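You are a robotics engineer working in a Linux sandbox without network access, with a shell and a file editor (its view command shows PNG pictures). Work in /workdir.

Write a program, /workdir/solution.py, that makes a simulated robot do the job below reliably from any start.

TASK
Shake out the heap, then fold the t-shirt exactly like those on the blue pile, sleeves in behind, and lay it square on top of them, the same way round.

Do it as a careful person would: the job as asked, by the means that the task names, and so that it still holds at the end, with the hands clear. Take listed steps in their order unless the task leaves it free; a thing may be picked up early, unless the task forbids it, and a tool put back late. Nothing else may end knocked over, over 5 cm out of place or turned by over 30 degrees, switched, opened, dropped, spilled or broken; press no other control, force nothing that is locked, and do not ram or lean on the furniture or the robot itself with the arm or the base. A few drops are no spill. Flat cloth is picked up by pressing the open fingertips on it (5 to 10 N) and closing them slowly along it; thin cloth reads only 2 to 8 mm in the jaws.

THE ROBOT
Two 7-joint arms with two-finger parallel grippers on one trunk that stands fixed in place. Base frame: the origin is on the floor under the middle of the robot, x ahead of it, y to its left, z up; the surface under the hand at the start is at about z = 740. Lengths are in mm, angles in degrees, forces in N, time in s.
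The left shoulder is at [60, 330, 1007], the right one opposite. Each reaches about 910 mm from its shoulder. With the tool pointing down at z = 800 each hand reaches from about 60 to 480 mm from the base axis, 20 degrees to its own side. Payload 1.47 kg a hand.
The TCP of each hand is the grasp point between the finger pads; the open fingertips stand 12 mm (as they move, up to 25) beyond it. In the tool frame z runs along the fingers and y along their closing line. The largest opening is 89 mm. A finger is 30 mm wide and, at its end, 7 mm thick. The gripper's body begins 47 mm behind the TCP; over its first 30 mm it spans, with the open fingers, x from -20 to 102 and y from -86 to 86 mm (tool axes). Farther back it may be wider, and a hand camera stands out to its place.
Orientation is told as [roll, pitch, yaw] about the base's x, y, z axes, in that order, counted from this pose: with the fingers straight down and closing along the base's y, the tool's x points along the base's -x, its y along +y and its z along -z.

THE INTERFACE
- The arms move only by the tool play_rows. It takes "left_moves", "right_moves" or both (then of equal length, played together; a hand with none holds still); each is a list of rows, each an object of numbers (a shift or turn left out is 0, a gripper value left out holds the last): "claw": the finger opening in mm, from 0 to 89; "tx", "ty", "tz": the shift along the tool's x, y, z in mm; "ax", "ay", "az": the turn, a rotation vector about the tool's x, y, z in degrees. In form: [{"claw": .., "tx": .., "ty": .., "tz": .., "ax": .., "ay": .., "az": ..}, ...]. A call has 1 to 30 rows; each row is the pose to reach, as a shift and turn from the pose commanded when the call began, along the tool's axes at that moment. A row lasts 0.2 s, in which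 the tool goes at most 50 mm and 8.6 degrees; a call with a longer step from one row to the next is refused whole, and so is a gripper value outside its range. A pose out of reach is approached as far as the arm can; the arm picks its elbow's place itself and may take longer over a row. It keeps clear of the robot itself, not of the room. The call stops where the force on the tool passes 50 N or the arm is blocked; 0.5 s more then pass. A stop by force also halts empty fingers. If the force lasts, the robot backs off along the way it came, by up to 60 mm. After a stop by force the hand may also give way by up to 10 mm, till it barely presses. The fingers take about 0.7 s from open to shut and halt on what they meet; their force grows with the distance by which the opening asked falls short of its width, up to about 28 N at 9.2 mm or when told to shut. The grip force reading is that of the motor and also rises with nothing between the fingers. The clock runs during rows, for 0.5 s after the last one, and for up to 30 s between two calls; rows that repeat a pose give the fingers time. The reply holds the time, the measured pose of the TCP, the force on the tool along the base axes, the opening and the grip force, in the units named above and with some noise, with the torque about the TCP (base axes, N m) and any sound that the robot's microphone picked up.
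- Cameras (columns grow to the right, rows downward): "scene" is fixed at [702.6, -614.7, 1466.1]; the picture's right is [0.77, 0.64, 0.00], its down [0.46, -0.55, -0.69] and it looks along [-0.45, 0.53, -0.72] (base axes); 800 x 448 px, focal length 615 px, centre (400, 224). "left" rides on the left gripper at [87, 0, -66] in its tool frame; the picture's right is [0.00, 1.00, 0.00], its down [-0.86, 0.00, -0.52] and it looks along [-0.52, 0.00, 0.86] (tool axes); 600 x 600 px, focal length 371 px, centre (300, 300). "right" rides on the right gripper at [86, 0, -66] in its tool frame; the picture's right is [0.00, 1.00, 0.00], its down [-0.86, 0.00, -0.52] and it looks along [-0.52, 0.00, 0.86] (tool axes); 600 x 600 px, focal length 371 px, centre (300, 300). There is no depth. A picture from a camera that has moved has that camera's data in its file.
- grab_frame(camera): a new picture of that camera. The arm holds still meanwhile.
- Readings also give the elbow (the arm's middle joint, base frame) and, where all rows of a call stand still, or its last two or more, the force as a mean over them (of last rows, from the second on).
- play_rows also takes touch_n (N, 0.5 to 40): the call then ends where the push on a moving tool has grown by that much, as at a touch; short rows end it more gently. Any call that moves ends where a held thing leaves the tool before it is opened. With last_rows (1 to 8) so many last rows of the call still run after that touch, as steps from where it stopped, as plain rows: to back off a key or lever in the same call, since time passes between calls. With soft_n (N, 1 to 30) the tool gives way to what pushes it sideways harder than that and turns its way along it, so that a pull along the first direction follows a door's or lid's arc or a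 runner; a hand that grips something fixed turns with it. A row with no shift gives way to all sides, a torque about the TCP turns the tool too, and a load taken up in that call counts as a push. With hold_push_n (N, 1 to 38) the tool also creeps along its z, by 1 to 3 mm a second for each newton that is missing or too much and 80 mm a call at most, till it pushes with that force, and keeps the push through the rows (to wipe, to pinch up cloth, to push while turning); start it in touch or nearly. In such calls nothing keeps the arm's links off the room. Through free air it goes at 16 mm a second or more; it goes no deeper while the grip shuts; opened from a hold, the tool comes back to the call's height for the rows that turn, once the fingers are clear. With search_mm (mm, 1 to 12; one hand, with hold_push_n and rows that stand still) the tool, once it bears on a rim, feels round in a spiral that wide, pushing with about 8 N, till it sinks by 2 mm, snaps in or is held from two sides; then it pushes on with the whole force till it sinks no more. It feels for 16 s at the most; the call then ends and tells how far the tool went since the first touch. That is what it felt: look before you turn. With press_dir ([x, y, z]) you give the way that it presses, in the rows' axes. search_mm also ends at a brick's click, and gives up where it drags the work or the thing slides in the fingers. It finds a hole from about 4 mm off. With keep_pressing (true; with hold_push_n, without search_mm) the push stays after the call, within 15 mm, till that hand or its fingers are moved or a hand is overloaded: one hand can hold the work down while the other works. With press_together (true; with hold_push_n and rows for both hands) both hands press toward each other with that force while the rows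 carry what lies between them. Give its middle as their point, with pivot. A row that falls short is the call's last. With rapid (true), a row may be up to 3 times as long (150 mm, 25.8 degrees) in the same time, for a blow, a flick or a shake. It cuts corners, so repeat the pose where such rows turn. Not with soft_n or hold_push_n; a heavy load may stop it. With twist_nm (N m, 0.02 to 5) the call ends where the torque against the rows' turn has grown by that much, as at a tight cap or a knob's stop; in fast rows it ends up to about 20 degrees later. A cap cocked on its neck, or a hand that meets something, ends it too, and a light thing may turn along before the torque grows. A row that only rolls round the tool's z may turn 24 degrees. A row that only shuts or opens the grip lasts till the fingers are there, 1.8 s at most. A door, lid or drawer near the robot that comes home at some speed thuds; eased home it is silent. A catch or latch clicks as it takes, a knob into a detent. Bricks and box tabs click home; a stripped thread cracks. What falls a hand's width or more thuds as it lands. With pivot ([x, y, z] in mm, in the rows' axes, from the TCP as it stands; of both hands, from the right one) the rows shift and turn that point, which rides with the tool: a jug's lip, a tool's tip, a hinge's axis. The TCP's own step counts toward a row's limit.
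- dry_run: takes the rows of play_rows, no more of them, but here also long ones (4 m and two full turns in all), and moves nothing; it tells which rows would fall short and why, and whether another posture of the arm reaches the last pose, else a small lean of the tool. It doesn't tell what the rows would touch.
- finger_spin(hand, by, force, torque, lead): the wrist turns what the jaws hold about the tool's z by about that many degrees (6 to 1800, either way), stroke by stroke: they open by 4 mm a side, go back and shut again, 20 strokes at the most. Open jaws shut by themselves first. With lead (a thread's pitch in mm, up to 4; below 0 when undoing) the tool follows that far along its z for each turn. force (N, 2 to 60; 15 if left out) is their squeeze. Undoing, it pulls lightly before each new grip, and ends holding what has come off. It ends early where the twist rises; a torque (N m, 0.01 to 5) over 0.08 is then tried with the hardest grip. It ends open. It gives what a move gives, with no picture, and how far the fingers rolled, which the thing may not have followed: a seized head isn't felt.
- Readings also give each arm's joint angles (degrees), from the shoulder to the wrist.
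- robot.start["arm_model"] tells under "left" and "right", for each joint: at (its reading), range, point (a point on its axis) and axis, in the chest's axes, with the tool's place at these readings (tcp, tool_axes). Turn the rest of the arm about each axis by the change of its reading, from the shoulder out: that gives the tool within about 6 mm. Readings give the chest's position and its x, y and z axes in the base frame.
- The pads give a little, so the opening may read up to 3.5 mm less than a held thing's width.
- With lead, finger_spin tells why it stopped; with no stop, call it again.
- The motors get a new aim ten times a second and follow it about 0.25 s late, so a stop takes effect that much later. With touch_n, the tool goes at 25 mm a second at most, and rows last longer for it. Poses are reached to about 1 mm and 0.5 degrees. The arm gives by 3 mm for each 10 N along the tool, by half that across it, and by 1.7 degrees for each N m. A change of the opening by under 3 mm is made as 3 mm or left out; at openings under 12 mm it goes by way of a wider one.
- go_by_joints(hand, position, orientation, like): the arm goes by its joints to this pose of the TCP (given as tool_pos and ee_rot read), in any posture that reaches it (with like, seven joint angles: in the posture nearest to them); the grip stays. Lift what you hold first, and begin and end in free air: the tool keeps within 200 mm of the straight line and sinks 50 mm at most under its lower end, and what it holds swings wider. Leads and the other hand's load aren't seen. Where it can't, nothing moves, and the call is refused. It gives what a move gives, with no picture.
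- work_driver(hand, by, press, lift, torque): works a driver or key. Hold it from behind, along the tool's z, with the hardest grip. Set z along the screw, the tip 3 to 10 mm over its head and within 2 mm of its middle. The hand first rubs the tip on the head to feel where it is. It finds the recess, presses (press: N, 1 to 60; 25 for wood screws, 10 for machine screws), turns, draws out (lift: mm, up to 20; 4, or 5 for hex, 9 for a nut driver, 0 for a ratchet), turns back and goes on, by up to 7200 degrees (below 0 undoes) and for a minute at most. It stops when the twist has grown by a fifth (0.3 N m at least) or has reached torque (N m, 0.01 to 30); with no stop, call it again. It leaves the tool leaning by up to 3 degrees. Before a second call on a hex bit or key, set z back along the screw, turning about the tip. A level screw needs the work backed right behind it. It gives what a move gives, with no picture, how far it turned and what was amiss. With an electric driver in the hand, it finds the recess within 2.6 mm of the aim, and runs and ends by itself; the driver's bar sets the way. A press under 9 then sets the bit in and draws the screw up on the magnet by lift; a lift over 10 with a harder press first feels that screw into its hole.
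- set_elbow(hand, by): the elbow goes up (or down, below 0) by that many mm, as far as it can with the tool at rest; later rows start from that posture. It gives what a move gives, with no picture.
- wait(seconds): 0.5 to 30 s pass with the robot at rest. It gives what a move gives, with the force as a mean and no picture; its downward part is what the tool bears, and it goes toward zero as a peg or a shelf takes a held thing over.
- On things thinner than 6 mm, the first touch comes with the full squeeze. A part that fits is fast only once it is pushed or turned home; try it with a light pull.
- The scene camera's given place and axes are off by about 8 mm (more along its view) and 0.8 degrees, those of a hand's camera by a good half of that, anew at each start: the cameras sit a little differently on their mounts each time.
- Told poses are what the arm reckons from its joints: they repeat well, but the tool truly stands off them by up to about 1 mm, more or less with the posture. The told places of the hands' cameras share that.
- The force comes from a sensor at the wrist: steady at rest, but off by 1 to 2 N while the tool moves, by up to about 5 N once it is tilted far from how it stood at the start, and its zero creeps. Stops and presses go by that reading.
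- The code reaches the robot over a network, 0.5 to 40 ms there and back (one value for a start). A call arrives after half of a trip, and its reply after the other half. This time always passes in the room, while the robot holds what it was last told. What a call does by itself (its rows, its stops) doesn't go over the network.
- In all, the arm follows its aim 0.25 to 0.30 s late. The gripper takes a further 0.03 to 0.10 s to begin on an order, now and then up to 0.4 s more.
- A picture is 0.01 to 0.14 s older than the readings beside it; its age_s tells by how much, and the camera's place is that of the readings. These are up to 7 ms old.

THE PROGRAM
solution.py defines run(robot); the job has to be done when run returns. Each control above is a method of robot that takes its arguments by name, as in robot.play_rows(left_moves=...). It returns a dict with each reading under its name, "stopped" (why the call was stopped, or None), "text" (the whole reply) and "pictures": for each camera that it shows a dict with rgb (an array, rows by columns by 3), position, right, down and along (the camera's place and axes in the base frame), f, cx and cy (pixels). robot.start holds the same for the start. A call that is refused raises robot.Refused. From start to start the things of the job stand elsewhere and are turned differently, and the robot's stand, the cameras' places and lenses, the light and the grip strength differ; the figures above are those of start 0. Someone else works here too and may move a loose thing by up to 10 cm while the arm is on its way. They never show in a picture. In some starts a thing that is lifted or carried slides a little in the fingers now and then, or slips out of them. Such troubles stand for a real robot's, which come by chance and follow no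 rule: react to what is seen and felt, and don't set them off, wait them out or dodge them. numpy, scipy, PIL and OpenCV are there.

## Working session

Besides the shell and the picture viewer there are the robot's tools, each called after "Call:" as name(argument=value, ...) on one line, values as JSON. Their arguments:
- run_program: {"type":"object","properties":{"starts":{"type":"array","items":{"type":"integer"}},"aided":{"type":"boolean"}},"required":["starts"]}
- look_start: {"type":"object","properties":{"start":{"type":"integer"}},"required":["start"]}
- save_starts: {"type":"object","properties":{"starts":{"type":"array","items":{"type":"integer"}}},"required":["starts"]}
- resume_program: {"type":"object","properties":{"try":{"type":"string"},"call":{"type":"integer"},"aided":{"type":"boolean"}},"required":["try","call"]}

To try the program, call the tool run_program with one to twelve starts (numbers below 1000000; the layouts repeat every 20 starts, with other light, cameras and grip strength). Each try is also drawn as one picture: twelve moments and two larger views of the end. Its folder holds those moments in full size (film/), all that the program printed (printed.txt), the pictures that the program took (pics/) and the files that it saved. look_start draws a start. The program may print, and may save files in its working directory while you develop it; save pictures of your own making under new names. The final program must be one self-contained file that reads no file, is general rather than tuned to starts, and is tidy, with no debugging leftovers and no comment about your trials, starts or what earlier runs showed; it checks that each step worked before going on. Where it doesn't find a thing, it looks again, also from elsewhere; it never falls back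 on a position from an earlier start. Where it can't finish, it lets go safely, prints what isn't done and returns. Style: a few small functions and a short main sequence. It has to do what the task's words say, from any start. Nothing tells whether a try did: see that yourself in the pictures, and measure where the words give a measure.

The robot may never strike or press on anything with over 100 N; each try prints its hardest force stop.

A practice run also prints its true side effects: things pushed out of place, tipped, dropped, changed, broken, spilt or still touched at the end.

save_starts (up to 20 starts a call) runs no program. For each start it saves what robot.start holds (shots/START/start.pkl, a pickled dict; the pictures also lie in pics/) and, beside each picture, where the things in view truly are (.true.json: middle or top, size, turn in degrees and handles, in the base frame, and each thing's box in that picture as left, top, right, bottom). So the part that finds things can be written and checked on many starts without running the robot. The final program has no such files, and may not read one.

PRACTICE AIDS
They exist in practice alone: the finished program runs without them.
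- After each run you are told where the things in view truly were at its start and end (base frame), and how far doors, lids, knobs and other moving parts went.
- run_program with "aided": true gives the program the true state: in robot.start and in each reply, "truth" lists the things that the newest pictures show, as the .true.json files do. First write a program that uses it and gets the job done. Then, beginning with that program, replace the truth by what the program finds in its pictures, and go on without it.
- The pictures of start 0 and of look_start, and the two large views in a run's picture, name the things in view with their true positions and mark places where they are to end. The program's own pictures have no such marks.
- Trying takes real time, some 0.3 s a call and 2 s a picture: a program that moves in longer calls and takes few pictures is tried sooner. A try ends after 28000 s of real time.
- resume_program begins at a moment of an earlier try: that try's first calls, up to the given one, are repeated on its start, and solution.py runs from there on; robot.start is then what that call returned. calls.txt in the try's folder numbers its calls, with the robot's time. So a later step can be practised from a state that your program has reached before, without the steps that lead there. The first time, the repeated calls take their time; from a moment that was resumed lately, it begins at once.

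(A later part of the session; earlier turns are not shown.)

```bash
cd /workdir; cat dev/src/e_spread.py
```

```text
# ---------------------------------------------------------------- shaking out

def string_out(arms, scene, xy, points_to, above):
    """Hang the shirt up by one tip, shake it and draw it out along the table; returns where that tip ends."""
    out = outward("right", xy)
    face = out + wrap(points_to - out, 180)
    arms.pinch({"right": (xy, pinch_aim("right", xy, face))}, 50, above)
    x, y = scene.near + 170, min(scene.left - 70, -130)
    start = max(y - 490, scene.right + 130)
    arms.move({"right": [aim("right", xy, 4 * above + 70, face), aim("right", np.array([x, y - 280]), 560, -30)]})
    arms.shake(["right"], 2)
    arms.move({"right": [aim("right", np.array([x, y]), h, -30) for y, h in ((start, 540), (y - 330, 340), (y, 30))]})
    arms.let_go(["right"])
    return np.array([[x, y]])


def spanned(x, y, h, half, face=-90):
    return {hand: aim(hand, np.array([x, y + side * half]), h, face) for hand, side in zip(HANDS, (1, -1))}


def stretch_out(arms, scene, ends, opening):
    """Shake the shirt by two places (the left hand's first) and lay it down toward the robot; returns where they end."""
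    turn = wrap(heading(ends[1] - ends[0]) + 90)
    face = max(turn, -35) - 90
    arms.pinch({hand: (xy, pinch_aim(hand, xy, face)) for hand, xy in zip(HANDS, ends)}, opening)
    lifted = {hand: aim(hand, 0.85 * xy + 0.15 * np.mean(ends, 0), 130, face) for hand, xy in zip(HANDS, ends)}
    x, y, half, face = scene.near, scene.left - 290, min(0.47 * distances(*ends), 185), face - turn
    arms.move_both([lifted, spanned(x + 170, y, 490, half, face)])
    arms.shake(HANDS, 1)
    arms.shift({"left": [0, 265 - half, 0], "right": [0, half - 265, 0]}, touch_n=2.5)
    half = (arms.tip("left") - arms.tip("right"))[1] / 2 - 4
    log("SPAN", 2 * half, turn)  #dbg
    arms.move_both([spanned(x + 170, y, 490, half - 6, face)])
    arms.shake(HANDS, 1)
    by_edge = half < BODY
    y = scene.left - max(half + 45, 238)
    way = ((310, 470), (425, 440), (425, 395), (25, 25), (0, 12)) if by_edge else ((360, 370), (240, 240), (20, 25))
    arms.move_both([spanned(x + dx, y, h, half, face) for dx, h in way])
    if by_edge:  # the half open fingers wipe that edge flat
        arms.grip(HANDS, 16)
        arms.shift({hand: [-30, 0, 5] for hand in HANDS})
    arms.let_go(HANDS)
    return np.array([[x, y + side * half] for side in (1, -1)])


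def holds_by_hem(P, face_up, frame, corners):
    """Pairs of places by which to hold a shirt whose hem lies spread, the most promising first."""
    yield corners if face_up else corners[::-1]  # held so, it lands face up
    if abs(wrap(frame.collar)) < 45:  # held by its left side, it lands turned over and with its hem in reach
        yield corners[0], frame.xy([12 - extent(frame.uv(P), -1, -215, -185), -235])
    yield corners[::-1] if face_up else corners


def holds_by_sleeves(P, frame):
    return permutations(tip_of(P, frame.uv(P) @ [side, -0.3])[0] for side in (1, -1))


def holds_by_apex(P):
    """After a stretch along a diagonal: the corner that hung down, with its neighbour along the hem or the shoulders."""
    apex = tip_of(P, P[:, 0])[0]
    ends = [tip_of(P, P @ [-0.3, side])[0] for side in (1, -1)]
    thin, thick = sorted(ends, key=lambda end: np.sum(distances(P, end) < 110))
    chord = Frame(thin, heading(thin - apex))
    U = chord.uv(P) * [-np.sign(chord.uv(thick)[0]), 1]
    bulge = [U[abs(U[:, 1] - v) < 6, 0].max(initial=-99) for v in np.linspace(0.3, 1, 8) * distances(thin, apex)]
    log("chord", distances(thin, apex), bulge)  #dbg
    along_hem = 1.1 * BODY < distances(thin, apex) < 2 * BODY and 0 < min(bulge) and max(bulge) < 35
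    return [sorted([end, apex], key=lambda xy: -xy[1]) for end in ((thin, thick) if along_hem else (thick, thin))]


def can_hold(ends):
    """Whether the left hand can take the first place while the right hand takes the second."""
    way = ends[0] - ends[1]
    in_the_way = way[0] < -150 and ends[0][1] < -310 and way[1] < 150  # of the right arm
    return (abs(wrap(heading(way) - 90)) < 108 and np.linalg.norm(way) > 180 and not in_the_way
            and distances(ends[0], SHOULDER["left"][:2]) < 845)


def lies_open(mask, marks):
    """The shirt's frame, if it lies open and face up, with its collar away from the robot."""
    frame, misfit = fit_outline(mask, Frame(PLACES[mask].mean(0) + [LENGTH / 2, 0], 0))
    U = frame.uv(PLACES[mask])
    sleeves = [extent(U, side, 85, 115) for side in (1, -1)]
    lengths = [ends_at(U, u)[1] for u in (-130, 0, 130)]
    log("open", misfit, sleeves, lengths, len(marks), len(marks) and frame.uv(marks).mean(0), "neck", truth_uv(frame))  #dbg
    flat = misfit < 14 and min(sleeves) > BODY and LENGTH - 30 < min(lengths) and np.ptp(lengths) < 28
    return frame if flat and len(marks) > 300 and abs(frame.uv(marks)[:, 0].mean()) < 16 else None


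def next_holds(P, marks, held, done):
    """What to take the shirt by next, and the pairs of places to choose from; done lists the holds so far."""
    hem = find_hem(P, marks) if 1 < len(done) < 13 else None
    log("hem at", hem and (hem[0].origin.round(), round(hem[0].collar), round(distances(*hem[1]))))  #dbg
    if hem and done[-3:] == ["near hem"] * 3:
        return "sleeves", holds_by_sleeves(P, hem[0])
    if hem:
        face_up = len(marks) > 100
        return "near hem" if face_up and abs(wrap(hem[0].collar)) < 30 else "hem", holds_by_hem(P, face_up, *hem)
    if 1 < len(done) < 4:
        return "apex", holds_by_apex(P)
    far = tip_of(P, distances(P, held.mean(0)))[0]
    if len(done) == 1 and distances(far, held[0]) > 330:
        return "ends", [(tip_of(P, distances(P, far))[0], far)]
    return "tip", []


def shake_out(arms, scene):
    """Regrasp and shake the shirt until it lies open and face up, with its collar away from the robot."""
    done = []
    done, held = _S.pop("done", []), np.array([[272.0, -330]])  #dbg
    for count in range(STEPS):
        mask, marks = scene.shirt()
        # Only a shake by a hem that already lay toward the robot leaves that hem quite flat.
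        frame = lies_open(mask, marks) if done[-1:] == ["near hem"] else None
        if frame:
            return frame
        P = scene.free(PLACES[mask])
        if not done:
            held = P.mean(0, keepdims=True) + min(30 * count, 150) * unit(137 * count)  # another tip at each try
        hold, choices = next_holds(P, marks, held, done)
        choices = list(choices); pick = next((k for k, e in enumerate(choices) if can_hold(e)), None)  #dbg
        log("STATE", "s" if pick is None else {"sleeves": "VV", "near hem": "NTX", "hem": "HTh" if len(choices) == 3 else "Hh", "apex": "Rr", "ends": "S"}[hold][pick], len(marks) > 100)  #dbg
        ends = next(filter(can_hold, choices), None)
        try:
            if ends:
                held, done = stretch_out(arms, scene, ends, 40 if "hem" in hold else 50), done + [hold]
            else:
                held, done = string_out(arms, scene, *tip_of(P, distances(P, held.mean(0))), 45 if done else 70), ["tip"]
        except Mishap as trouble:
            log("MISHAP", trouble)  #dbg
            put_down(arms, scene)
            done = done + ["miss"] if isinstance(trouble, Missed) and len(done) > 1 and "miss" not in done else []
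    raise Mishap("the shirt does not come to lie open")


def put_down(arms, scene):
    """Open both hands; what hangs from them is first lowered onto the free part of the table."""
    with suppress(Mishap):
        if any(arms.holds(hand) and arms.tip(hand)[2] > 120 for hand in HANDS):
            arms.move_both([spanned(scene.near + 170, scene.left - 290, h, 110) for h in (470, 90)])
    with suppress(Mishap):
        arms.let_go(HANDS)
```

```bash
cd /workdir; cat dev/src/f_fold.py dev/src/z_dbg.py; cat dev/build.py
```

```text
# ---------------------------------------------------------------- folding and stacking

def fold_behind(arms, scene, guess, side):
    """Pinch up both ends of the fold line on the left (-1) or right (1), and lay them down outward.

    That side and its sleeve hang from the line and so come to lie behind. Returns the shirt's frame.
    """
    mask, _ = scene.shirt(scene.left - guess.origin[1])
    width = scene.size[0]
    frame, misfit = fit_outline(mask, guess, -np.inf if side < 0 else -60)
    U = frame.uv(PLACES[mask])
    log("side", side, frame.origin, frame.collar, misfit, frame.uv(_).mean(0), [(round(extent(U, -1, v, v + 20)), round(extent(U, 1, v, v + 20))) for v in range(40, 420, 60)], "neck", truth_uv(frame))  #dbg
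    if misfit > 20 or abs(extent(U, side, 240, 300) - BODY) > 25:
        raise Mishap("the shirt does not lie straight for folding")
    hem, shoulder = (side * (width / 2 - inside) for inside in V["lines"][side > 0])
    ends = {"left": np.array([hem, ends_at(U, hem)[1] - V["inset"]]), "right": np.array([shoulder, ends_at(U, shoulder)[0] + 15])}
    R = {hand: pinch_aim(hand, frame.xy(ends[hand]), frame.collar, tilt) for hand, tilt in zip(HANDS, (0, 20))}
    # The first fold draws the shirt to the left, where the left hand reaches the second one.
    pull = max(min(scene.left - 25, -110) - frame.xy([-width / 2, LENGTH / 2])[1], 30) if side < 0 else -V["loss"]

    def line(out, h):
        return {hand: tips(frame.xy(ends[hand] + [side * out, 0]), h, R[hand]) for hand in HANDS}

    arms.travel("right", *line(0, 220)["right"])
    arms.travel("left", *tips((300, -100), 220, R["left"]))
    arms.pinch({hand: (frame.xy(ends[hand]), R[hand]) for hand in HANDS}, V["open"])
    H = V["H"][side > 0]
    top = pull - V["slope"] * (H - 18)
    arms.move_both([line(0.15 * top, 50)], step=20)
    arms.shift({hand: np.r_[unit(frame.collar), 0] * way for hand, way in zip(HANDS, (-12, 33))}, touch_n=2)
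    for hand in HANDS:
        ends[hand][1] = frame.uv(arms.tip(hand)[:2])[1]
    arms.move_both([line(0.35 * top, 0.6 * H), line(top, H), line(pull, 18)], step=20)
    arms.check_hold(HANDS)
    arms.grip(HANDS, 22)
    arms.move_both([line(pull + 10, 28), line(pull + 15, 90)], step=20)
    return Frame(frame.xy([side * pull, 0]), frame.collar)


def find_strip(scene, width):
    """The shirt with both sides folded: its frame from the collar end, and its places in that frame."""
    mask, marks = scene.shirt(130, 8)
    frame, size = box_of(mask, 0)
    frame = Frame(frame.xy([0, -size[1] / 2]), frame.collar)
    U = frame.uv(PLACES[mask])
    log("box", frame.origin, frame.collar, size, frame.uv(marks).mean(0), [(round(extent(U, -1, v, v + 20)), round(extent(U, 1, v, v + 20))) for v in range(40, 420, 60)], "neck", truth_uv(frame))  #dbg
    if abs(size[0] - width + 25) > 30 or abs(size[1] - LENGTH) > 35 or len(marks) < 100:
        raise Mishap("the sides did not fold to the width of those on the pile")
    return frame, U


def stack(arms, scene):
    """Lift the shirt across its middle, so that the lower half hangs behind, and lay it on the pile."""
    scene.find_pile_again()
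    size = scene.size
    frame, U = find_strip(scene, size[0])
    if V.get("stop"): return  #dbg
    fold = size[1] + V["dv"]
    across = {hand: side * (extent(U, side, fold - 20, fold + 20) - V["in"]) for hand, side in zip(HANDS, (-1, 1))}
    pile, top, hang, stop = scene.pile, scene.top, fold - 15, size[1] / 2 - V["stop_at"]
    roll = np.clip((pile.origin[1] - 30) / 7, -5, V["roll"])
    tools = side_by_side(frame.collar, roll)
    arms.pinch({hand: (frame.xy([u, fold]), tools[hand]) for hand, u in across.items()}, 54)

    def holding(on, v, h, tilt=32, lean=0, spread=V["spread"]):
        tools = side_by_side(on.collar, roll, tilt, lean)
        return {hand: tips(on.xy([u + np.sign(u) * spread, v]), h, tools[hand]) for hand, u in across.items()}

    # While the shirt hangs, the fingers tilt further inward, which keeps its side folds shut.
    first, shut = stop - 14 - hang, 32 + V["cup"]
    arms.move_both([holding(frame, fold - 5, 50, spread=0), holding(frame, fold - 15, 100, shut),
                    holding(frame, fold - 40, top + hang + 40, shut), holding(pile, first, top + hang + 40, shut)], step=22)
    arms.check_hold(HANDS)
    snap(arms)  #dbg
    arms.move_both([holding(pile, first, top + hang + 5, shut), holding(pile, stop - 90, top + 89, shut, V["lean"] / 2),
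                    holding(pile, stop - 30, top + 29, lean=V["lean"]), holding(pile, stop, top + 24, lean=V["lean"])], step=20)
    arms.grip(HANDS, 20)
    arms.move_both([holding(pile, stop + 12, top + 28, lean=V["lean"])])
    arms.let_go(HANDS, 20)
    arms.move_both([holding(pile, 0, top + 170)], slack=100)


def check_stack(arms, scene):
    """Seen from above, nothing may stand out from the pile, and the print has to lie where the pile's did."""
    arms.park("left", tips((300, 520), 340, ori(30, 10)))
    pic = scene.look((scene.pile.origin[0] - 20, min(scene.pile.origin[1], 80)), 420, ori(0, 20))
    view = plan_view(pic, scene.top + 18)
    whole = max(blobs(cloth_mask(view)), key=lambda patch: np.sum(patch & scene.pile_mask), default=scene.pile_mask)
    U = scene.pile.uv(PLACES[whole])
    beyond = (abs(U) - scene.size / 2).max(0)
    printed = scene.pile.uv(PLACES[print_mask(plan_view(pic, scene.top + 30)) & whole])
    log("CHECK", beyond, U.min(0), U.max(0), len(printed), len(printed) and printed.mean(0), len(scene.printed), scene.printed.mean(0), scene.size)  #dbg
    log("RESULT", result(scene.pile))  #dbg
    if (beyond > [15, 19]).any() or len(printed) < 0.7 * len(scene.printed) or (abs(printed.mean(0) - scene.printed.mean(0)) > [18, 38]).any():
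        raise Askew("the shirt does not lie square on the pile")


def with_retries(step, *args):
    """Do a step, looking anew and trying again while the fingers miss the cloth."""
    for _ in range(2):
        with suppress(Missed):
            return step(*args)
        log("MISSED")  #dbg
    return step(*args)


def fold_and_stack(arms, scene):
    frame = shake_out(arms, scene)
    for side in (-1, 1):
        frame = with_retries(fold_behind, arms, scene, frame, side)
    with_retries(stack, arms, scene)
    check_stack(arms, scene)


def run(robot):
    arms, scene = Arms(robot), None
    for tries_left in reversed(range(ATTEMPTS)):
        try:
            scene = scene or Scene(arms)
            return fold_and_stack(arms, scene)
        except Mishap as trouble:
            print("Starting over:" if tries_left else "Not done:", trouble)
            log("RESTART", trouble)  #dbg
            with suppress(Mishap):
                if tries_left and isinstance(trouble, Askew):
                    with_retries(string_out, arms, scene, scene.pile.xy([0, 50]), 0, scene.top + 70)
            put_down(arms, scene)


import time, builtins, traceback
_log = open("log.txt", "w", buffering=1)
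_S = dict(n=0, t0=time.time(), truth=None)
def _r(v):
    if isinstance(v, (np.ndarray, float, np.floating)): return np.round(v, 2).tolist()
    if isinstance(v, (list, tuple)): return [_r(x) for x in v]
    if isinstance(v, dict): return {k: _r(x) for k, x in v.items()}
    return v
def log(*a):
    builtins.print(*map(_r, a), file=_log)
def note(arms, what, hands):
    l = arms.last
    _S["n"] += 1
    log(f"#{_S['n']} [{time.time()-_S['t0']:.0f}s {l['time_s']:.0f}] {what} {str(l['stopped'] or '')[:110].replace('the force on the tool changed by as much as was asked','touch')}", *[f"| {h[0]} {arms.tip(h).round().astype(int).tolist()} F{l[h+'_wrist_force']} w{l[h+'_gripper_width']} g{l[h+'_grasp_force']:.0f} j{[round(q) for q in l[h+'_joint angles']]}" for h in hands])
def keep(pic, h):
    got = _S['got']
    _S["n"] += 1
    t = next((t for t in got.get("truth") or [] if "own_corners" in t), None)
    _S["truth"] = got.get("truth")
    log(f"#{_S['n']} look", t and (t["own_corners"], t["neck"], t["lies_open"], t["top_z"]))
    u, v = project(pic, np.dstack([PLACES, np.full(GRID, TABLE + (6 if h > 500 else 45))])).astype("f4") - 0.5
    out = cv2.remap(pic["rgb"], u, v, cv2.INTER_LINEAR)
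    cv2.imwrite(f"raw_{_S['n']:03d}.png", out[..., ::-1])
    if t:
        for k, p in enumerate(t["own_corners"] + [t["neck"]]):
            i, j = ((np.array(p[:2]) - ORIGIN) / MM).astype(int)
            cv2.circle(out, (int(j), int(i)), 4, [(255, 0, 0), (255, 0, 0), (255, 255, 0), (255, 255, 0), (255, 255, 255)][k], 1)
    cv2.imwrite(f"plan_{_S['n']:03d}.png", out[..., ::-1])
def result(pile):
    T = _S["truth"] or []
    t = next((t for t in T if "own_corners" in t), None)
    p = max((t for t in T if t["name"].startswith("folded")), key=lambda t: t["centre"][2], default=None)
    if not (t and p): return T
    f = Frame(p["centre"][:2], p["yaw"] + 90)
    return dict(corners=f.uv(np.array(t["corners"])[:, :2]).round(), neck=f.uv(t["neck"][:2]).round(), own=f.uv(np.array(t["own_corners"])[:, :2]).round(), top=t["top_z"], est=[f.uv(pile.origin).round(), round(wrap(pile.collar - f.collar))])
_run = run
def run(robot):
    grab = robot.grab_frame
    def spy(**k):
        _S['got'] = grab(**k); return _S['got']
    robot.grab_frame = spy
    try:
        _run(robot)
    except Exception:
        log(traceback.format_exc())
        print("EXC")

def truth_uv(frame):
    t = next((t for t in _S["truth"] or [] if "own_corners" in t), None)
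    return t and frame.uv(t["neck"][:2]).round()
def snap(arms):
    got = arms.robot.grab_frame(camera="scene"); _S["n"] += 1
    cv2.imwrite(f"snap_{_S['n']:03d}.png", got["pictures"]["scene"]["rgb"][..., ::-1])
    t = next((t for t in got.get("truth") or [] if "own_corners" in t), None)
    if t:
        C = np.array(t["own_corners"]); a, b = arms.tip("left"), arms.tip("right"); f = Frame((a + b)[:2] / 2, heading(b - a) + 90)
        log("SNAP half", distances(a, b) / 2, np.c_[f.uv(C[:, :2]), C[:, 2] - TABLE - a[2]].round())
import sys, glob, re
src = "".join(open(f).read() for f in sorted(glob.glob("/workdir/dev/src/[a-y]_*.py")))
if sys.argv[1:] == ["final"]:
    src = "".join(l for l in src.splitlines(True) if "#dbg" not in l)
    src = re.sub(r"except (\w+) as trouble:\n(?=(?:(?!trouble).*\n){4})", r"except \1:\n", src)
else:
    src += open("/workdir/dev/src/z_dbg.py").read()
    for f in sys.argv[1:]: src += open(f).read()
compile(src, "solution.py", "exec")
open("/workdir/solution.py", "w").write(src)
print(len(src.splitlines()), "lines")
```

```bash
cd /workdir/runs; ls | tail -30; for f in $(ls -d 04[5-9]* 05*); do if [ -f $f/log.txt ] && grep -q SNAP $f/log.txt; then echo == $f; grep -E "^box|SNAP|RESULT|CHECK" $f/log.txt | cut -c1-330; grep -B1 "^box" $f/log.txt | grep look | cut -c1-250; fi; done
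```

```text
046_start52
046_start53
046_start54
046_start55
046_start56
046_start57
046_start58
046_start59
047_start37
048_start37
049_start37
050_start37
051_start37
052_start37
053_start37
054_start60
054_start61
054_start62
054_start63
054_start64
054_start65
054_start66
054_start67
054_start68
054_start69
054_start73
054_start78
055_start60
056_start60
057_start60
== 045_start37
box [658.47, -220.67] -2.86 [181.87, 431.46] [8.41, 133.74] [[90, 90], [88, 90], [84, 90], [82, 89], [75, 88], [66, 89], [65, 86]] neck [4.0, 20.0]
SNAP half 71.43 [[-52.0, 27.0, -164.0], [49.0, 16.0, -174.0], [13.0, 16.0, -157.0], [-42.0, 13.0, -147.0]]
CHECK 18.8 [-107.14, -106.83] [112.14, 129.86] 592 [13.99, 22.57] [186.68, 228.15]
RESULT {'corners': [[92.0, 114.0], [106.0, -88.0], [-111.0, -76.0], [-83.0, 123.0]], 'neck': [10.0, -91.0], 'own': [[-45.0, -40.0], [62.0, -43.0], [16.0, -26.0], [-22.0, -40.0]], 'top': 821.0, 'est': [[-2.0, 0.0], 0]}
#41 look [[[254.0, -176.0, 742.0], [242.0, -228.0, 742.0], [560.0, -268.0, 741.0], [546.0, -189.0, 745.0]], [638.0, -224.0, 742.0], 0.49, 768.0]
== 046_start49
box [688.0, -192.0] 0.0 [180.0, 450.0] [15.06, 129.19] [[88, 86], [86, 88], [86, 90], [88, 90], [90, 80], [88, 76], [88, 78]] neck [4.0, 35.0]
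SNAP half 75.65 [[-90.0, 38.0, -157.0], [66.0, 2.0, -166.0], [20.0, 19.0, -176.0], [-38.0, 23.0, -131.0]]
CHECK 33.51 [-106.64, -109.67] [128.2, 127.29] 641 [27.8, 14.67] [189.38, 231.3]
RESULT {'corners': [[-105.0, 105.0], [76.0, 128.0], [125.0, -78.0], [-81.0, -88.0]], 'neck': [21.0, -80.0], 'own': [[-101.0, -47.0], [76.0, -40.0], [10.0, -40.0], [-33.0, -6.0]], 'top': 821.0, 'est': [[-4.0, -1.0], -2]}
#135 look [[[261.0, -110.0, 756.0], [281.0, -207.0, 741.0], [573.0, -245.0, 743.0], [550.0, -167.0, 745.0]], [653.0, -196.0, 742.0], 0.51, 774.0]
== 046_start50
box [672.7, -215.2] -4.9 [167.27, 432.64] [6.99, 142.86] [[83, 82], [83, 82], [83, 78], [82, 77], [80, 74], [76, 71], [75, 70]] neck [9.0, 11.0]
SNAP half 65.06 [[-66.0, 11.0, -179.0], [48.0, 13.0, -176.0], [10.0, 15.0, -175.0], [-18.0, 12.0, -169.0]]
CHECK 25.09 [-120.87, -114.75] [100.03, 126.98] 562 [6.85, 23.51] [191.55, 231.89]
RESULT {'corners': [[-92.0, 118.0], [76.0, 121.0], [95.0, -89.0], [-116.0, -87.0]], 'neck': [0.0, -100.0], 'own': [[-88.0, -49.0], [34.0, -27.0], [4.0, -28.0], [-21.0, -50.0]], 'top': 822.0, 'est': [[-7.0, 1.0], -2]}
#228 look [[[250.0, -161.0, 742.0], [258.0, -177.0, 749.0], [574.0, -271.0, 741.0], [567.0, -225.0, 741.0]], [661.0, -223.0, 742.0], 0.46, 771.0]
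== 046_start56
box [689.56, -229.52] 0.57 [176.09, 439.05] [12.49, 138.21] [[78, 88], [79, 87], [79, 87], [86, 86], [86, 86], [87, 87], [82, 87]] neck [0.0, 16.0]
SNAP half 73.33 [[-107.0, 22.0, -164.0], [54.0, 24.0, -176.0], [38.0, 12.0, -173.0], [-11.0, 11.0, -156.0]]
CHECK 21.15 [-115.3, -113.37] [112.08, 127.54] 617 [15.59, 19.28] [188.3, 229.79]
RESULT {'corners': [[80.0, 119.0], [118.0, -92.0], [-90.0, -94.0], [-94.0, 110.0]], 'neck': [4.0, -105.0], 'own': [[-118.0, -39.0], [53.0, -37.0], [38.0, -46.0], [-15.0, -30.0]], 'top': 819.0, 'est': [[-1.0, -1.0], -1]}
#248 look [[[268.0, -172.0, 741.0], [279.0, -248.0, 741.0], [590.0, -291.0, 742.0], [582.0, -249.0, 741.0]], [674.0, -230.0, 742.0], 0.48, 767.0]
== 046_start57
box [688.58, -200.24] 1.64 [177.36, 441.36] [12.49, 128.98] [[66, 89], [69, 87], [73, 83], [77, 83], [85, 84], [89, 82], [72, 82]] neck [8.0, 18.0]
SNAP half 66.55 [[-89.0, -0.0, -159.0], [39.0, 29.0, -160.0], [40.0, 21.0, -147.0], [-6.0, 19.0, -133.0]]
CHECK 10.11 [-101.66, -119.41] [104.7, 126.04] 691 [10.31, 5.16] [190.37, 231.86]
RESULT {'corners': [[87.0, 114.0], [91.0, -114.0], [-87.0, -107.0], [-83.0, 114.0]], 'neck': [-3.0, -104.0], 'own': [[-83.0, -47.0], [48.0, -29.0], [36.0, -31.0], [-16.0, -34.0]], 'top': 819.0, 'est': [[-1.0, -2.0], -1]}
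#137 look [[[271.0, -151.0, 744.0], [282.0, -236.0, 742.0], [575.0, -263.0, 747.0], [562.0, -227.0, 750.0]], [671.0, -209.0, 742.0], 0.46, 771.0]
== 047_start37
box [651.17, -236.88] 1.64 [192.04, 439.76] [5.72, 137.78] [[95, 92], [94, 92], [94, 92], [96, 91], [95, 95], [95, 95], [95, 96]] neck [10.0, 11.0]
SNAP half 79.3 [[-71.0, 11.0, -164.0], [75.0, 54.0, -169.0], [2.0, -2.0, -140.0], [-39.0, 16.0, -136.0]]
box [514.0, -244.0] 0.0 [232.0, 242.0] [14.95, 140.11] [[92, 116], [116, 114], [112, 110], [106, 104], [98, 100]] neck [21.0, 15.0] {'own': [[-78.0, 78.0], [75.0, 59.0], [-3.0, 88.0], [-43.0, 97.0]], 'corners': [[95.0, 232.0], [117.0, 27.0], [-86.0, 18.0], [-100.0, 232.0]], 'top': 35.0}
SNAP half 98.2 [[78.0, -79.0, -223.0], [81.0, 0.0, -4.0], [3.0, -10.0, -49.0], [-124.0, -21.0, -122.0]]
SNAP half 98.84 [[79.0, 90.0, -22.0], [83.0, 1.0, -5.0], [3.0, 47.0, -20.0], [-135.0, 84.0, -53.0]]
CHECK 39.24 [-132.65, -105.14] [122.12, 108.01] 628 [22.57, -4.47] [186.82, 228.23]
RESULT {'corners': [[-88.0, 93.0], [121.0, 94.0], [121.0, -106.0], [-104.0, -64.0]], 'neck': [50.0, -50.0], 'own': [[81.0, 24.0], [80.0, -69.0], [5.0, -17.0], [-133.0, 17.0]], 'top': 830.0, 'est': [[0.0, -1.0], 0]}
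#3 look [[[236.0, -210.0, 742.0], [218.0, -324.0, 742.0], [542.0, -242.0, 751.0], [532.0, -210.0, 742.0]], [640.0, -247.0, 742.0], 0.55, 771.0]
#21 look [[[436.0, -166.0, 752.0], [455.0, -319.0, 746.0], [426.0, -241.0, 745.0], [417.0, -201.0, 746.0]], [499.0, -265.0, 742.0], 0.34, 775.0]
== 048_start37
box [649.68, -232.94] 2.18 [192.19, 439.2] [7.81, 136.79] [[91, 95], [91, 93], [92, 93], [94, 93], [94, 96], [96, 94], [95, 96]] neck [14.0, 10.0]
SNAP half 79.69 [[-75.0, 3.0, -163.0], [91.0, 11.0, -186.0], [8.0, 3.0, -143.0], [-37.0, 13.0, -142.0]]
box [506.0, -247.0] 0.0 [226.0, 240.0] [12.6, 137.94] [[113, 113], [111, 113], [107, 105], [105, 101], [101, 97]] neck [17.0, 14.0] {'own': [[-82.0, 73.0], [91.0, 66.0], [3.0, 90.0], [-39.0, 89.0]], 'corners': [[-101.0, 226.0], [95.0, 232.0], [113.0, 26.0], [-115.0, 31.0]], 'top': 40.0}
#3 look [[[236.0, -210.0, 742.0], [218.0, -324.0, 742.0], [542.0, -242.0, 751.0], [532.0, -210.0, 742.0]], [640.0, -247.0, 742.0], 0.55, 771.0]
#21 look [[[433.0, -165.0, 746.0], [440.0, -338.0, 743.0], [416.0, -250.0, 752.0], [417.0, -208.0, 750.0]], [492.0, -264.0, 742.0], 0.34, 780.0]
== 049_start37
box [649.68, -232.94] 2.18 [192.19, 439.2] [7.81, 136.79] [[91, 95], [91, 93], [92, 93], [94, 93], [94, 96], [96, 94], [95, 96]] neck [14.0, 10.0]
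SNAP half 79.38 [[-56.0, 21.0, -161.0], [80.0, 10.0, -182.0], [12.0, 9.0, -136.0], [-42.0, 14.0, -146.0]] [[93.0, 33.0], [109.0, -39.0], [-78.0, -57.0], [-102.0, 35.0]] [-0.8, -1.8, 0.5]
SNAP half 80.95 [[-78.0, 18.0, -163.0], [98.0, 13.0, -184.0], [23.0, 7.0, -144.0], [-61.0, 12.0, -149.0]] [[102.0, 39.0], [118.0, -38.0], [-86.0, -46.0], [-110.0, 46.0]] [-0.4, -0.9, 0.0]
SNAP half 78.88 [[-55.0, 25.0, -160.0], [61.0, 11.0, -179.0], [18.0, 18.0, -130.0], [-43.0, 17.0, -142.0]] [[66.0, 37.0], [105.0, -33.0], [-70.0, -53.0], [-92.0, 31.0]] [-1.0, -2.4, 0.3]
SNAP half 80.61 [[-64.0, 18.0, -163.0], [82.0, 10.0, -182.0], [21.0, 10.0, -138.0], [-50.0, 12.0, -146.0]] [[86.0, 37.0], [110.0, -31.0], [-80.0, -51.0], [-102.0, 34.0]] [-1.0, -2.0, -0.4]
CHECK 27.88 [-103.44, -110.42] [121.29, 124.98] 598 [18.94, 19.76] [186.82, 228.23]
RESULT {'corners': [[95.0, 117.0], [113.0, -86.0], [-90.0, -95.0], [-102.0, 107.0]], 'neck': [27.0, -102.0], 'own': [[-62.0, -32.0], [80.0, -42.0], [22.0, -22.0], [-52.0, -33.0]], 'top': 821.0, 'est': [[-0.0, -2.0], 0]}
#3 look [[[236.0, -210.0, 742.0], [218.0, -324.0, 742.0], [542.0, -242.0, 751.0], [532.0, -210.0, 742.0]], [640.0, -247.0, 742.0], 0.55, 771.0]
== 050_start37
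box [691.53, -225.14] -1.96 [163.92, 429.54] [7.54, 141.73] [[81, 81], [82, 81], [80, 81], [78, 81], [79, 81], [80, 81], [74, 81]] neck [-3.0, 14.0]
SNAP half 64.04 [[-44.0, 21.0, -179.0], [39.0, 8.0, -172.0], [8.0, 12.0, -171.0], [-15.0, 14.0, -142.0]]
CHECK 12.42 [-105.54, -116.79] [103.99, 123.52] 626 [11.66, 20.56] [186.25, 227.2]
RESULT {'corners': [[82.0, 119.0], [108.0, -96.0], [-109.0, -85.0], [-80.0, 115.0]], 'neck': [0.0, -104.0], 'own': [[-53.0, -45.0], [42.0, -49.0], [12.0, -53.0], [-6.0, -38.0]], 'top': 820.0, 'est': [[-0.0, 2.0], 0]}
#63 look [[[267.0, -191.0, 742.0], [271.0, -236.0, 742.0], [591.0, -291.0, 741.0], [567.0, -246.0, 750.0]], [678.0, -222.0, 742.0], 0.47, 768.0]
== 051_start37
box [664.0, -218.0] 0.0 [176.0, 432.0] [11.75, 134.98] [[86, 88], [88, 88], [86, 88], [88, 88], [88, 86], [86, 84], [84, 80]] neck [5.0, 16.0]
SNAP half 73.33 [[-71.0, 19.0, -168.0], [53.0, 19.0, -178.0], [15.0, 17.0, -169.0], [-28.0, 17.0, -149.0]]
CHECK 18.19 [-106.96, -113.26] [111.53, 123.17] 613 [19.2, 12.61] [186.68, 228.41]
RESULT {'corners': [[86.0, 116.0], [112.0, -97.0], [-98.0, -96.0], [-91.0, 110.0]], 'neck': [17.0, -104.0], 'own': [[-80.0, -42.0], [56.0, -46.0], [15.0, -48.0], [-17.0, -38.0]], 'top': 818.0, 'est': [[-1.0, 1.0], 0]}
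#41 look [[[249.0, -176.0, 742.0], [245.0, -235.0, 741.0], [578.0, -268.0, 741.0], [542.0, -192.0, 746.0]], [648.0, -223.0, 742.0], 0.5, 769.0]
== 052_start37
box [694.75, -214.76] -0.81 [166.43, 435.82] [5.84, 141.6] [[68, 76], [71, 79], [72, 78], [74, 81], [75, 83], [78, 82], [83, 83]] neck [4.0, 13.0]
SNAP half 63.56 [[-82.0, 21.0, -182.0], [33.0, 39.0, -172.0], [27.0, 23.0, -163.0], [-9.0, 27.0, -131.0]]
CHECK 13.55 [-107.14, -117.34] [103.44, 127.23] 637 [10.29, 21.95] [187.16, 227.94]
RESULT {'corners': [[85.0, 113.0], [89.0, -104.0], [-83.0, -100.0], [-76.0, 117.0]], 'neck': [1.0, -105.0], 'own': [[-101.0, -51.0], [56.0, -31.0], [36.0, -40.0], [1.0, -19.0]], 'top': 821.0, 'est': [[-2.0, 1.0], -1]}
#40 look [[[261.0, -172.0, 742.0], [272.0, -234.0, 742.0], [593.0, -288.0, 741.0], [555.0, -241.0, 744.0]], [682.0, -219.0, 742.0], 0.46, 769.0]
== 053_start37
box [696.05, -230.25] -2.68 [166.13, 437.51] [1.8, 141.17] [[82, 76], [82, 79], [82, 78], [82, 81], [81, 82], [82, 83], [83, 83]] neck [-8.0, 11.0]
SNAP half 65.61 [[-57.0, 14.0, -181.0], [43.0, 32.0, -167.0], [27.0, 23.0, -161.0], [-8.0, 22.0, -121.0]]
CHECK 13.28 [-100.25, -116.44] [102.99, 126.78] 623 [5.12, 21.74] [186.86, 227.0]
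RESULT {'corners': [[84.0, 112.0], [94.0, -101.0], [-100.0, -93.0], [-85.0, 114.0]], 'neck': [-3.0, -106.0], 'own': [[-80.0, -57.0], [64.0, -42.0], [30.0, -42.0], [-13.0, -13.0]], 'top': 820.0, 'est': [[-1.0, -0.0], 0]}
#41 look [[[266.0, -181.0, 742.0], [274.0, -242.0, 742.0], [601.0, -291.0, 741.0], [564.0, -240.0, 742.0]], [685.0, -222.0, 742.0], 0.48, 769.0]
== 054_start67
box [672.79, -235.79] -7.7 [171.19, 437.39] [5.44, 134.2] [[85, 83], [83, 83], [81, 83], [81, 84], [81, 85], [77, 85], [69, 85]] neck [-8.0, 21.0]
SNAP half 67.7 [[-37.0, 4.0, -169.0], [31.0, 29.0, -155.0], [20.0, 20.0, -172.0], [-1.0, -0.0, -167.0]]
CHECK [13.8, 8.89] [-107.5, -119.03] [106.67, 124.02] 632 [11.56, 9.23] 491 [2.24, 34.24] [187.4, 230.25]
RESULT {'corners': [[-86.0, 110.0], [84.0, 120.0], [106.0, -98.0], [-100.0, -96.0]], 'neck': [-3.0, -102.0], 'own': [[-43.0, -50.0], [35.0, -25.0], [9.0, -55.0], [-13.0, -61.0]], 'top': 816.0, 'est': [[-4.0, 1.0], -2]}
#152 look [[[266.0, -158.0, 742.0], [264.0, -209.0, 742.0], [571.0, -281.0, 744.0], [562.0, -249.0, 741.0]], [653.0, -225.0, 742.0], 0.47, 768.0]
== 054_start68
box [713.88, -198.78] -1.95 [176.69, 461.94] [-0.21, 167.64] [[77, 75], [77, 81], [83, 83], [87, 85], [85, 87], [87, 87], [87, 81]] neck [56.0, 1.0]
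SNAP half 73.19 [[-38.0, 32.0, -158.0], [71.0, 35.0, -194.0], [17.0, 6.0, -116.0], [-59.0, 6.0, -173.0]]
#200 look [[[318.0, -191.0, 742.0], [262.0, -230.0, 742.0], [562.0, -247.0, 741.0], [636.0, -205.0, 746.0]], [711.0, -255.0, 758.0], 0.48, 783.0]
== 054_start78
box [698.47, -208.12] -4.37 [165.39, 432.71] [-0.9, 146.38] [[80, 80], [80, 83], [83, 80], [81, 80], [79, 82], [76, 82], [74, 82]] neck [6.0, 11.0]
SNAP half 67.16 [[-46.0, 14.0, -176.0], [87.0, 15.0, -176.0], [42.0, 12.0, -157.0], [13.0, 19.0, -156.0]]
CHECK [21.95, 12.64] [-104.37, -119.37] [117.13, 128.59] 584 [0.67, 25.09] 414 [3.82, 35.71] [190.37, 231.91]
RESULT {'corners': [[-83.0, 120.0], [70.0, 124.0], [86.0, -97.0], [-102.0, -93.0]], 'neck': [3.0, -102.0], 'own': [[-59.0, -34.0], [90.0, -38.0], [35.0, -30.0], [7.0, -28.0]], 'top': 820.0, 'est': [[-6.0, 2.0], -2]}
#165 look [[[276.0, -164.0, 746.0], [265.0, -215.0, 742.0], [590.0, -278.0, 742.0], [589.0, -265.0, 744.0]], [687.0, -213.0, 742.0], 0.46, 767.0]
== 055_start60
box [670.99, -212.17] -3.18 [177.28, 439.54] [1.72, 150.63] [[87, 89], [89, 88], [85, 86], [86, 85], [85, 83], [83, 81], [82, 77]] neck [4.0, 11.0]
SNAP half 69.63 [[-85.0, 18.0, -172.0], [33.0, 30.0, -162.0], [17.0, 19.0, -170.0], [7.0, 27.0, -133.0]]
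CHECK [20.36, 15.08] [-115.21, -113.55] [106.27, 130.18] 621 [-0.03, 31.83] 579 [2.16, 37.71] [189.7, 230.21]
RESULT {'corners': [[85.0, 117.0], [95.0, -90.0], [-96.0, -95.0], [-87.0, 125.0]], 'neck': [3.0, -105.0], 'own': [[-99.0, -35.0], [47.0, -12.0], [10.0, -51.0], [3.0, -12.0]], 'top': 820.0, 'est': [[-1.0, 0.0], -1]}
#106 look [[[240.0, -168.0, 742.0], [251.0, -211.0, 744.0], [578.0, -266.0, 741.0], [548.0, -244.0, 745.0]], [660.0, -216.0, 742.0], 0.49, 769.0]
```

```bash
cd /workdir; cat dev/harness.py dev/show.py dev/show3.py; cat /tmp/s.py /tmp/x.py; nproc
```

```text
"""usage: harness.py run_start -> /tmp/h.py, which sets up the Scene as that try found it"""
import sys,re
L=open(f'/workdir/runs/{sys.argv[1]}/log.txt').read().splitlines()
num=lambda l:[float(x) for x in re.findall(r"-?\d+\.?\d*",l)]
k=next(i for i,l in enumerate(L) if l.startswith('room'))
c=num(next(l for l in L if l.startswith('calibration'))); p=num([l for l in L[:k] if l.startswith('pile?')][-1]); r=num(L[k])
open('/tmp/h.py','w').write(f'''
import os
RUN = int(os.path.basename(os.getcwd())[:3])
def _init(self, arms):
    self.arms, self.error, self.top, self.colour = arms, np.array({c[1:7]}), {c[9]} - TABLE, None
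    self.pile, self.size = Frame({p[:2]}, {p[2]}), np.array({p[3:5]}) + 10
    self.pile_mask = (abs(self.pile.uv(PLACES)) < self.size / 2).all(2)
    self.printed = np.tile([4, 36.0], (570, 1))
    self.edge, self.left, self.right = {r}; self.near, self.left = max(self.edge + 60, 272), min(self.left, -62)
Scene.__init__ = _init
''')
"""usage: show.py run_start... -> /tmp/m.png: one row a try, with the plan views of the folding and the scene snaps"""
import sys,re
from PIL import Image, ImageDraw
rows=[]
for d in sys.argv[1:]:
    L=open(f'/workdir/runs/{d}/log.txt').read().splitlines(); tiles=[]; last=None; pile=(374,12)
    for l in L:
        m=re.match(r'#(\d+) look',l)
        if m: last=int(m[1])
        n=[float(x) for x in re.findall(r"-?\d+\.?\d*",l)]
        def plan(yc,x0,w,h):
            return Image.open(f'/workdir/runs/{d}/raw_{last:03d}.png').crop((int((yc-w/2+950)/2),int((x0-150)/2),int((yc+w/2+950)/2),int((x0+h-150)/2))).resize((int(w*400/h),400),Image.LANCZOS)
        if l.startswith('side -1'): tiles.append(plan(n[2],190,520,520))
        if l.startswith('side 1'): tiles.append(plan(n[2]-70,190,400,520))
        if l.startswith('box'): tiles.append(plan(n[1],190,300,520))
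        if l.startswith('pile?') and n[4]<300: pile=n
        if l.startswith('CHECK'): tiles.append(plan(pile[1],pile[0]-170,340,340))
    M=Image.new('RGB',(sum(t.width for t in tiles) or 1,400)); x=0
    for t in tiles: M.paste(t,(x,0)); x+=t.width
    ImageDraw.Draw(M).text((3,388),d,fill=(255,255,0)); rows.append(M)
W=max(r.width for r in rows); M=Image.new('RGB',(W,400*len(rows)))
for k,r in enumerate(rows): M.paste(r,(0,400*k))
M.save('/tmp/m.png')
"""usage: show3.py run_start... -> /tmp/m.png: the hanging snap and the last hand picture of each try"""
import sys,glob
from PIL import Image, ImageDraw
T=[]
for d in sys.argv[1:]:
    t=Image.new('RGB',(400,800))
    try:
        t.paste(Image.open(sorted(glob.glob(f'/workdir/runs/{d}/snap*'))[-1]).crop((340,0,700,360)).resize((400,400),Image.LANCZOS),(0,0))
        t.paste(Image.open(sorted(glob.glob(f'/workdir/runs/{d}/pics/*right.png'))[-1]).crop((165,135,435,405)).resize((400,400),Image.LANCZOS),(0,400))
    except IndexError: pass
    ImageDraw.Draw(t).text((3,788),d,fill=(255,255,0)); T.append(t)
M=Image.new('RGB',(400*min(len(T),4),800*((len(T)+3)//4)))
for k,t in enumerate(T): M.paste(t,(400*(k%4),800*(k//4)))
M.save('/tmp/m.png')
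STAGE=3
V.update({56: {"in": 42, "spread": 5, "cup": 12}, 57: {"in": 52, "spread": 4, "cup": 5}}[RUN]); log(V)
def _run(robot):
    arms = Arms(robot); scene = Scene(arms)
    frame = Frame([655, -336], 0) if STAGE < 2 else Frame([660, -215], 0)
    for side in (-1, 1)[max(STAGE - 1, 0):]:
        frame = fold_behind(arms, scene, frame, side)
    stack(arms, scene)
    check_stack(arms, scene)
2
```

```bash
cd /workdir/runs; for f in 045_start37 046_start49 046_start50 046_start56 046_start57 050_start37 051_start37 052_start37 053_start37 054_start67 054_start78 055_start60; do echo == $f; awk '/^box/{p=1} p' $f/log.txt | grep -E "hold_push|SNAP" | cut -c1-200;  awk '/^box/{p=1} p' $f/log.txt | grep -B1 SNAP | head -1 | cut -c1-260; done
```

```text
== 045_start37
#46 [265s 296] hold_push_n press_dir claw[40, 26, 0]  | l [434, -150, 4] F[-0.9, -0.1, 6.9] w5.7 g19 j-111
#48 [289s 301] hold_push_n press_dir claw[40, 26, 0]  | r [429, -277, 4] F[0.3, 0.8, 7.0] w6.1 g22 j-113
SNAP half 71.43 [[-52.0, 27.0, -164.0], [49.0, 16.0, -174.0], [13.0, 16.0, -157.0], [-42.0, 13.0, -147.0]]
#49 [326s 307]   | l [505, 65, 292] F[-0.1, -0.9, 0.0] w5.2 g18 j-94 | r [487, -77, 291] F[-0.1, 1.0, -0.4] w6.1 g21 j-70
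== 046_start49
#140 [1320s 308] hold_push_n press_dir claw[40, 26, 0]  | l [451, -125, 3] F[0.8, 0.0, 7.3] w5.5 g19 j-99
#142 [1353s 313] hold_push_n press_dir claw[40, 26, 0]  | r [450, -260, 5] F[-0.1, -0.2, 7.1] w6.1 g20 j-145
SNAP half 75.65 [[-90.0, 38.0, -157.0], [66.0, 2.0, -166.0], [20.0, 19.0, -176.0], [-38.0, 23.0, -131.0]]
#143 [1400s 320]   | l [485, 193, 294] F[0.3, -0.6, -0.9] w5.2 g18 j-45 | r [550, 56, 289] F[-0.1, -0.1, -0.3] w6.1 g20 j-96
== 046_start50
#233 [2328s 516] hold_push_n press_dir claw[40, 26, 0]  | l [439, -136, 4] F[0.3, -1.7, 5.7] w6.0 g16 j-106
#235 [2354s 520] hold_push_n press_dir claw[40, 26, 0]  | r [429, -249, 4] F[-2.9, -0.5, 6.9] w6.0 g20 j-142
SNAP half 65.06 [[-66.0, 11.0, -179.0], [48.0, 13.0, -176.0], [10.0, 15.0, -175.0], [-18.0, 12.0, -169.0]]
#236 [2390s 528]   | l [514, 154, 294] F[1.1, -1.9, -0.5] w5.2 g28 j-62 | r [555, 30, 288] F[-0.8, 0.5, -1.3] w5.6 g20 j-92
== 046_start56
#253 [2467s 602] hold_push_n press_dir claw[40, 26, 0]  | l [452, -168, 4] F[0.9, -1.1, 6.9] w5.9 g15 j-108
#255 [2488s 607] hold_push_n press_dir claw[40, 26, 0]  | r [454, -298, 4] F[0.8, -0.1, 6.7] w6.4 g22 j-141
SNAP half 73.33 [[-107.0, 22.0, -164.0], [54.0, 24.0, -176.0], [38.0, 12.0, -173.0], [-11.0, 11.0, -156.0]]
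#256 [2517s 614]   | l [545, 41, 300] F[-0.3, -2.2, -0.9] w5.3 g28 j-103 | r [508, -101, 297] F[1.8, 1.1, -1.0] w5.9 g21 j-68
== 046_start57
#142 [1448s 316] hold_push_n press_dir claw[40, 26, 0]  | l [448, -151, 4] F[-0.7, 0.5, 7.1] w6.5 g21 j-109
#144 [1482s 321] hold_push_n press_dir claw[40, 26, 0]  | r [451, -269, 4] F[-0.9, -1.1, 6.4] w5.6 g21 j-138
SNAP half 66.55 [[-89.0, -0.0, -159.0], [39.0, 29.0, -160.0], [40.0, 21.0, -147.0], [-6.0, 19.0, -133.0]]
#145 [1526s 327]   | l [520, 60, 296] F[-0.1, -1.0, -0.9] w6.0 g20 j-95 | r [502, -71, 293] F[-0.6, 0.9, -1.0] w5.6 g21 j-75
== 050_start37
#68 [441s 351] hold_push_n press_dir claw[40, 26, 0]  | l [459, -162, 4] F[-0.7, 0.5, 6.8] w7.6 g6 j-108
#70 [462s 356] hold_push_n press_dir claw[40, 26, 0]  | r [455, -277, 4] F[-0.4, 0.6, 7.0] w6.1 g21 j-137
SNAP half 64.04 [[-44.0, 21.0, -179.0], [39.0, 8.0, -172.0], [8.0, 12.0, -171.0], [-15.0, 14.0, -142.0]]
#72 [500s 362]   | l [514, 57, 300] F[-0.7, -2.4, 0.3] w6.7 g4 j-106 | r [498, -70, 297] F[0.0, 2.5, -0.9] w6.1 g20 j-91
== 051_start37
#46 [263s 294] hold_push_n press_dir claw[40, 26, 0]  | l [430, -152, 4] F[0.8, -0.8, 6.4] w7.6 g6 j-110
#48 [295s 299] hold_push_n press_dir claw[40, 26, 0]  | r [429, -284, 5] F[1.1, 0.0, 5.3] w6.1 g18 j-144
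SNAP half 73.33 [[-71.0, 19.0, -168.0], [53.0, 19.0, -178.0], [15.0, 17.0, -169.0], [-28.0, 17.0, -149.0]]
#50 [340s 306]   | l [517, 68, 301] F[-0.4, -1.3, -0.1] w6.7 g4 j-107 | r [498, -77, 298] F[0.2, 1.9, -0.4] w6.1 g17 j-89
== 052_start37
#45 [579s 343] hold_push_n press_dir claw[40, 26, 0]  | l [461, -159, 4] F[1.1, -0.9, 6.1] w7.6 g7 j-108
#47 [612s 348] hold_push_n press_dir claw[40, 26, 0]  | r [459, -273, 4] F[0.1, 0.4, 6.8] w6.3 g18 j-137
SNAP half 63.56 [[-82.0, 21.0, -182.0], [33.0, 39.0, -172.0], [27.0, 23.0, -163.0], [-9.0, 27.0, -131.0]]
#49 [654s 354]   | l [516, 54, 301] F[-0.7, -2.6, 0.2] w6.7 g4 j-107 | r [496, -72, 297] F[0.0, 2.2, -0.4] w6.1 g17 j-91
== 053_start37
#46 [299s 352] hold_push_n press_dir claw[40, 26, 0]  | l [465, -160, 5] F[0.3, 0.1, 7.7] w6.1 g21 j-109
#48 [338s 357] hold_push_n press_dir claw[40, 26, 0]  | r [459, -279, 5] F[0.4, -0.1, 6.7] w5.7 g21 j-136
SNAP half 65.61 [[-57.0, 14.0, -181.0], [43.0, 32.0, -167.0], [27.0, 23.0, -161.0], [-8.0, 22.0, -121.0]]
#49 [383s 363]   | l [516, 62, 300] F[-0.9, -2.9, 0.1] w5.7 g20 j-110 | r [499, -68, 297] F[0.1, 3.0, -0.4] w5.2 g20 j-96
== 054_start67
#157 [1432s 364] hold_push_n press_dir claw[40, 26, 0]  | l [446, -147, 4] F[1.8, 0.3, 6.6] w7.6 g6 j-106
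#159 [1470s 369] hold_push_n press_dir claw[40, 26, 0]  | r [429, -265, 4] F[-1.8, 0.2, 8.7] w5.6 g17 j-141
SNAP half 67.7 [[-37.0, 4.0, -169.0], [31.0, 29.0, -155.0], [20.0, 20.0, -172.0], [-1.0, -0.0, -167.0]]
#162 [1539s 377]   | l [469, 160, 304] F[2.6, -1.9, -1.0] w6.8 g4 j-70 | r [530, 40, 304] F[-1.9, 3.3, 0.0] w5.2 g16 j-106
== 054_start78
#170 [1662s 384] hold_push_n press_dir claw[40, 26, 0]  | l [466, -132, 4] F[1.3, -0.2, 6.6] w8.2 g7 j-89
#172 [1703s 389] hold_push_n press_dir claw[40, 26, 0]  | r [456, -249, 5] F[-0.6, 0.9, 7.9] w5.9 g17 j-150
SNAP half 67.16 [[-46.0, 14.0, -176.0], [87.0, 15.0, -176.0], [42.0, 12.0, -157.0], [13.0, 19.0, -156.0]]
#175 [1763s 397]   | l [553, 206, 294] F[0.5, -2.1, 0.1] w7.0 g4 j-93 | r [575, 74, 294] F[0.0, 1.8, -0.8] w5.5 g28 j-107
== 055_start60
#111 [1017s 460] hold_push_n press_dir claw[40, 26, 0]  | l [438, -135, 4] F[0.8, 0.2, 6.2] w5.7 g22 j[73, 37, -28, 110, 73, 36, -102]
#113 [1041s 464] hold_push_n press_dir claw[40, 26, 0]  | r [431, -261, 5] F[-0.4, 0.3, 7.3] w6.1 g21 j[11, 11, -16, 144, 62, 46, -144]
SNAP half 69.63 [[-85.0, 18.0, -172.0], [33.0, 30.0, -162.0], [17.0, 19.0, -170.0], [7.0, 27.0, -133.0]]
#114 [1066s 470]   | l [525, 63, 301] F[-1.1, -2.0, -0.6] w5.7 g21 j[44, 19, -41, 90, 54, 96, -116] | r [470, -65, 298] F[0.6, 1.5, -0.8] w5.7 g20 j[15, -22, 6, 139, 64, 41, -88]
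```

```bash
cd /workdir; python3 dev/show3.py 050_start37 053_start37 054_start67 054_start78 055_start60 052_start37 046_start57 046_start56
```

```text
(no output)
```

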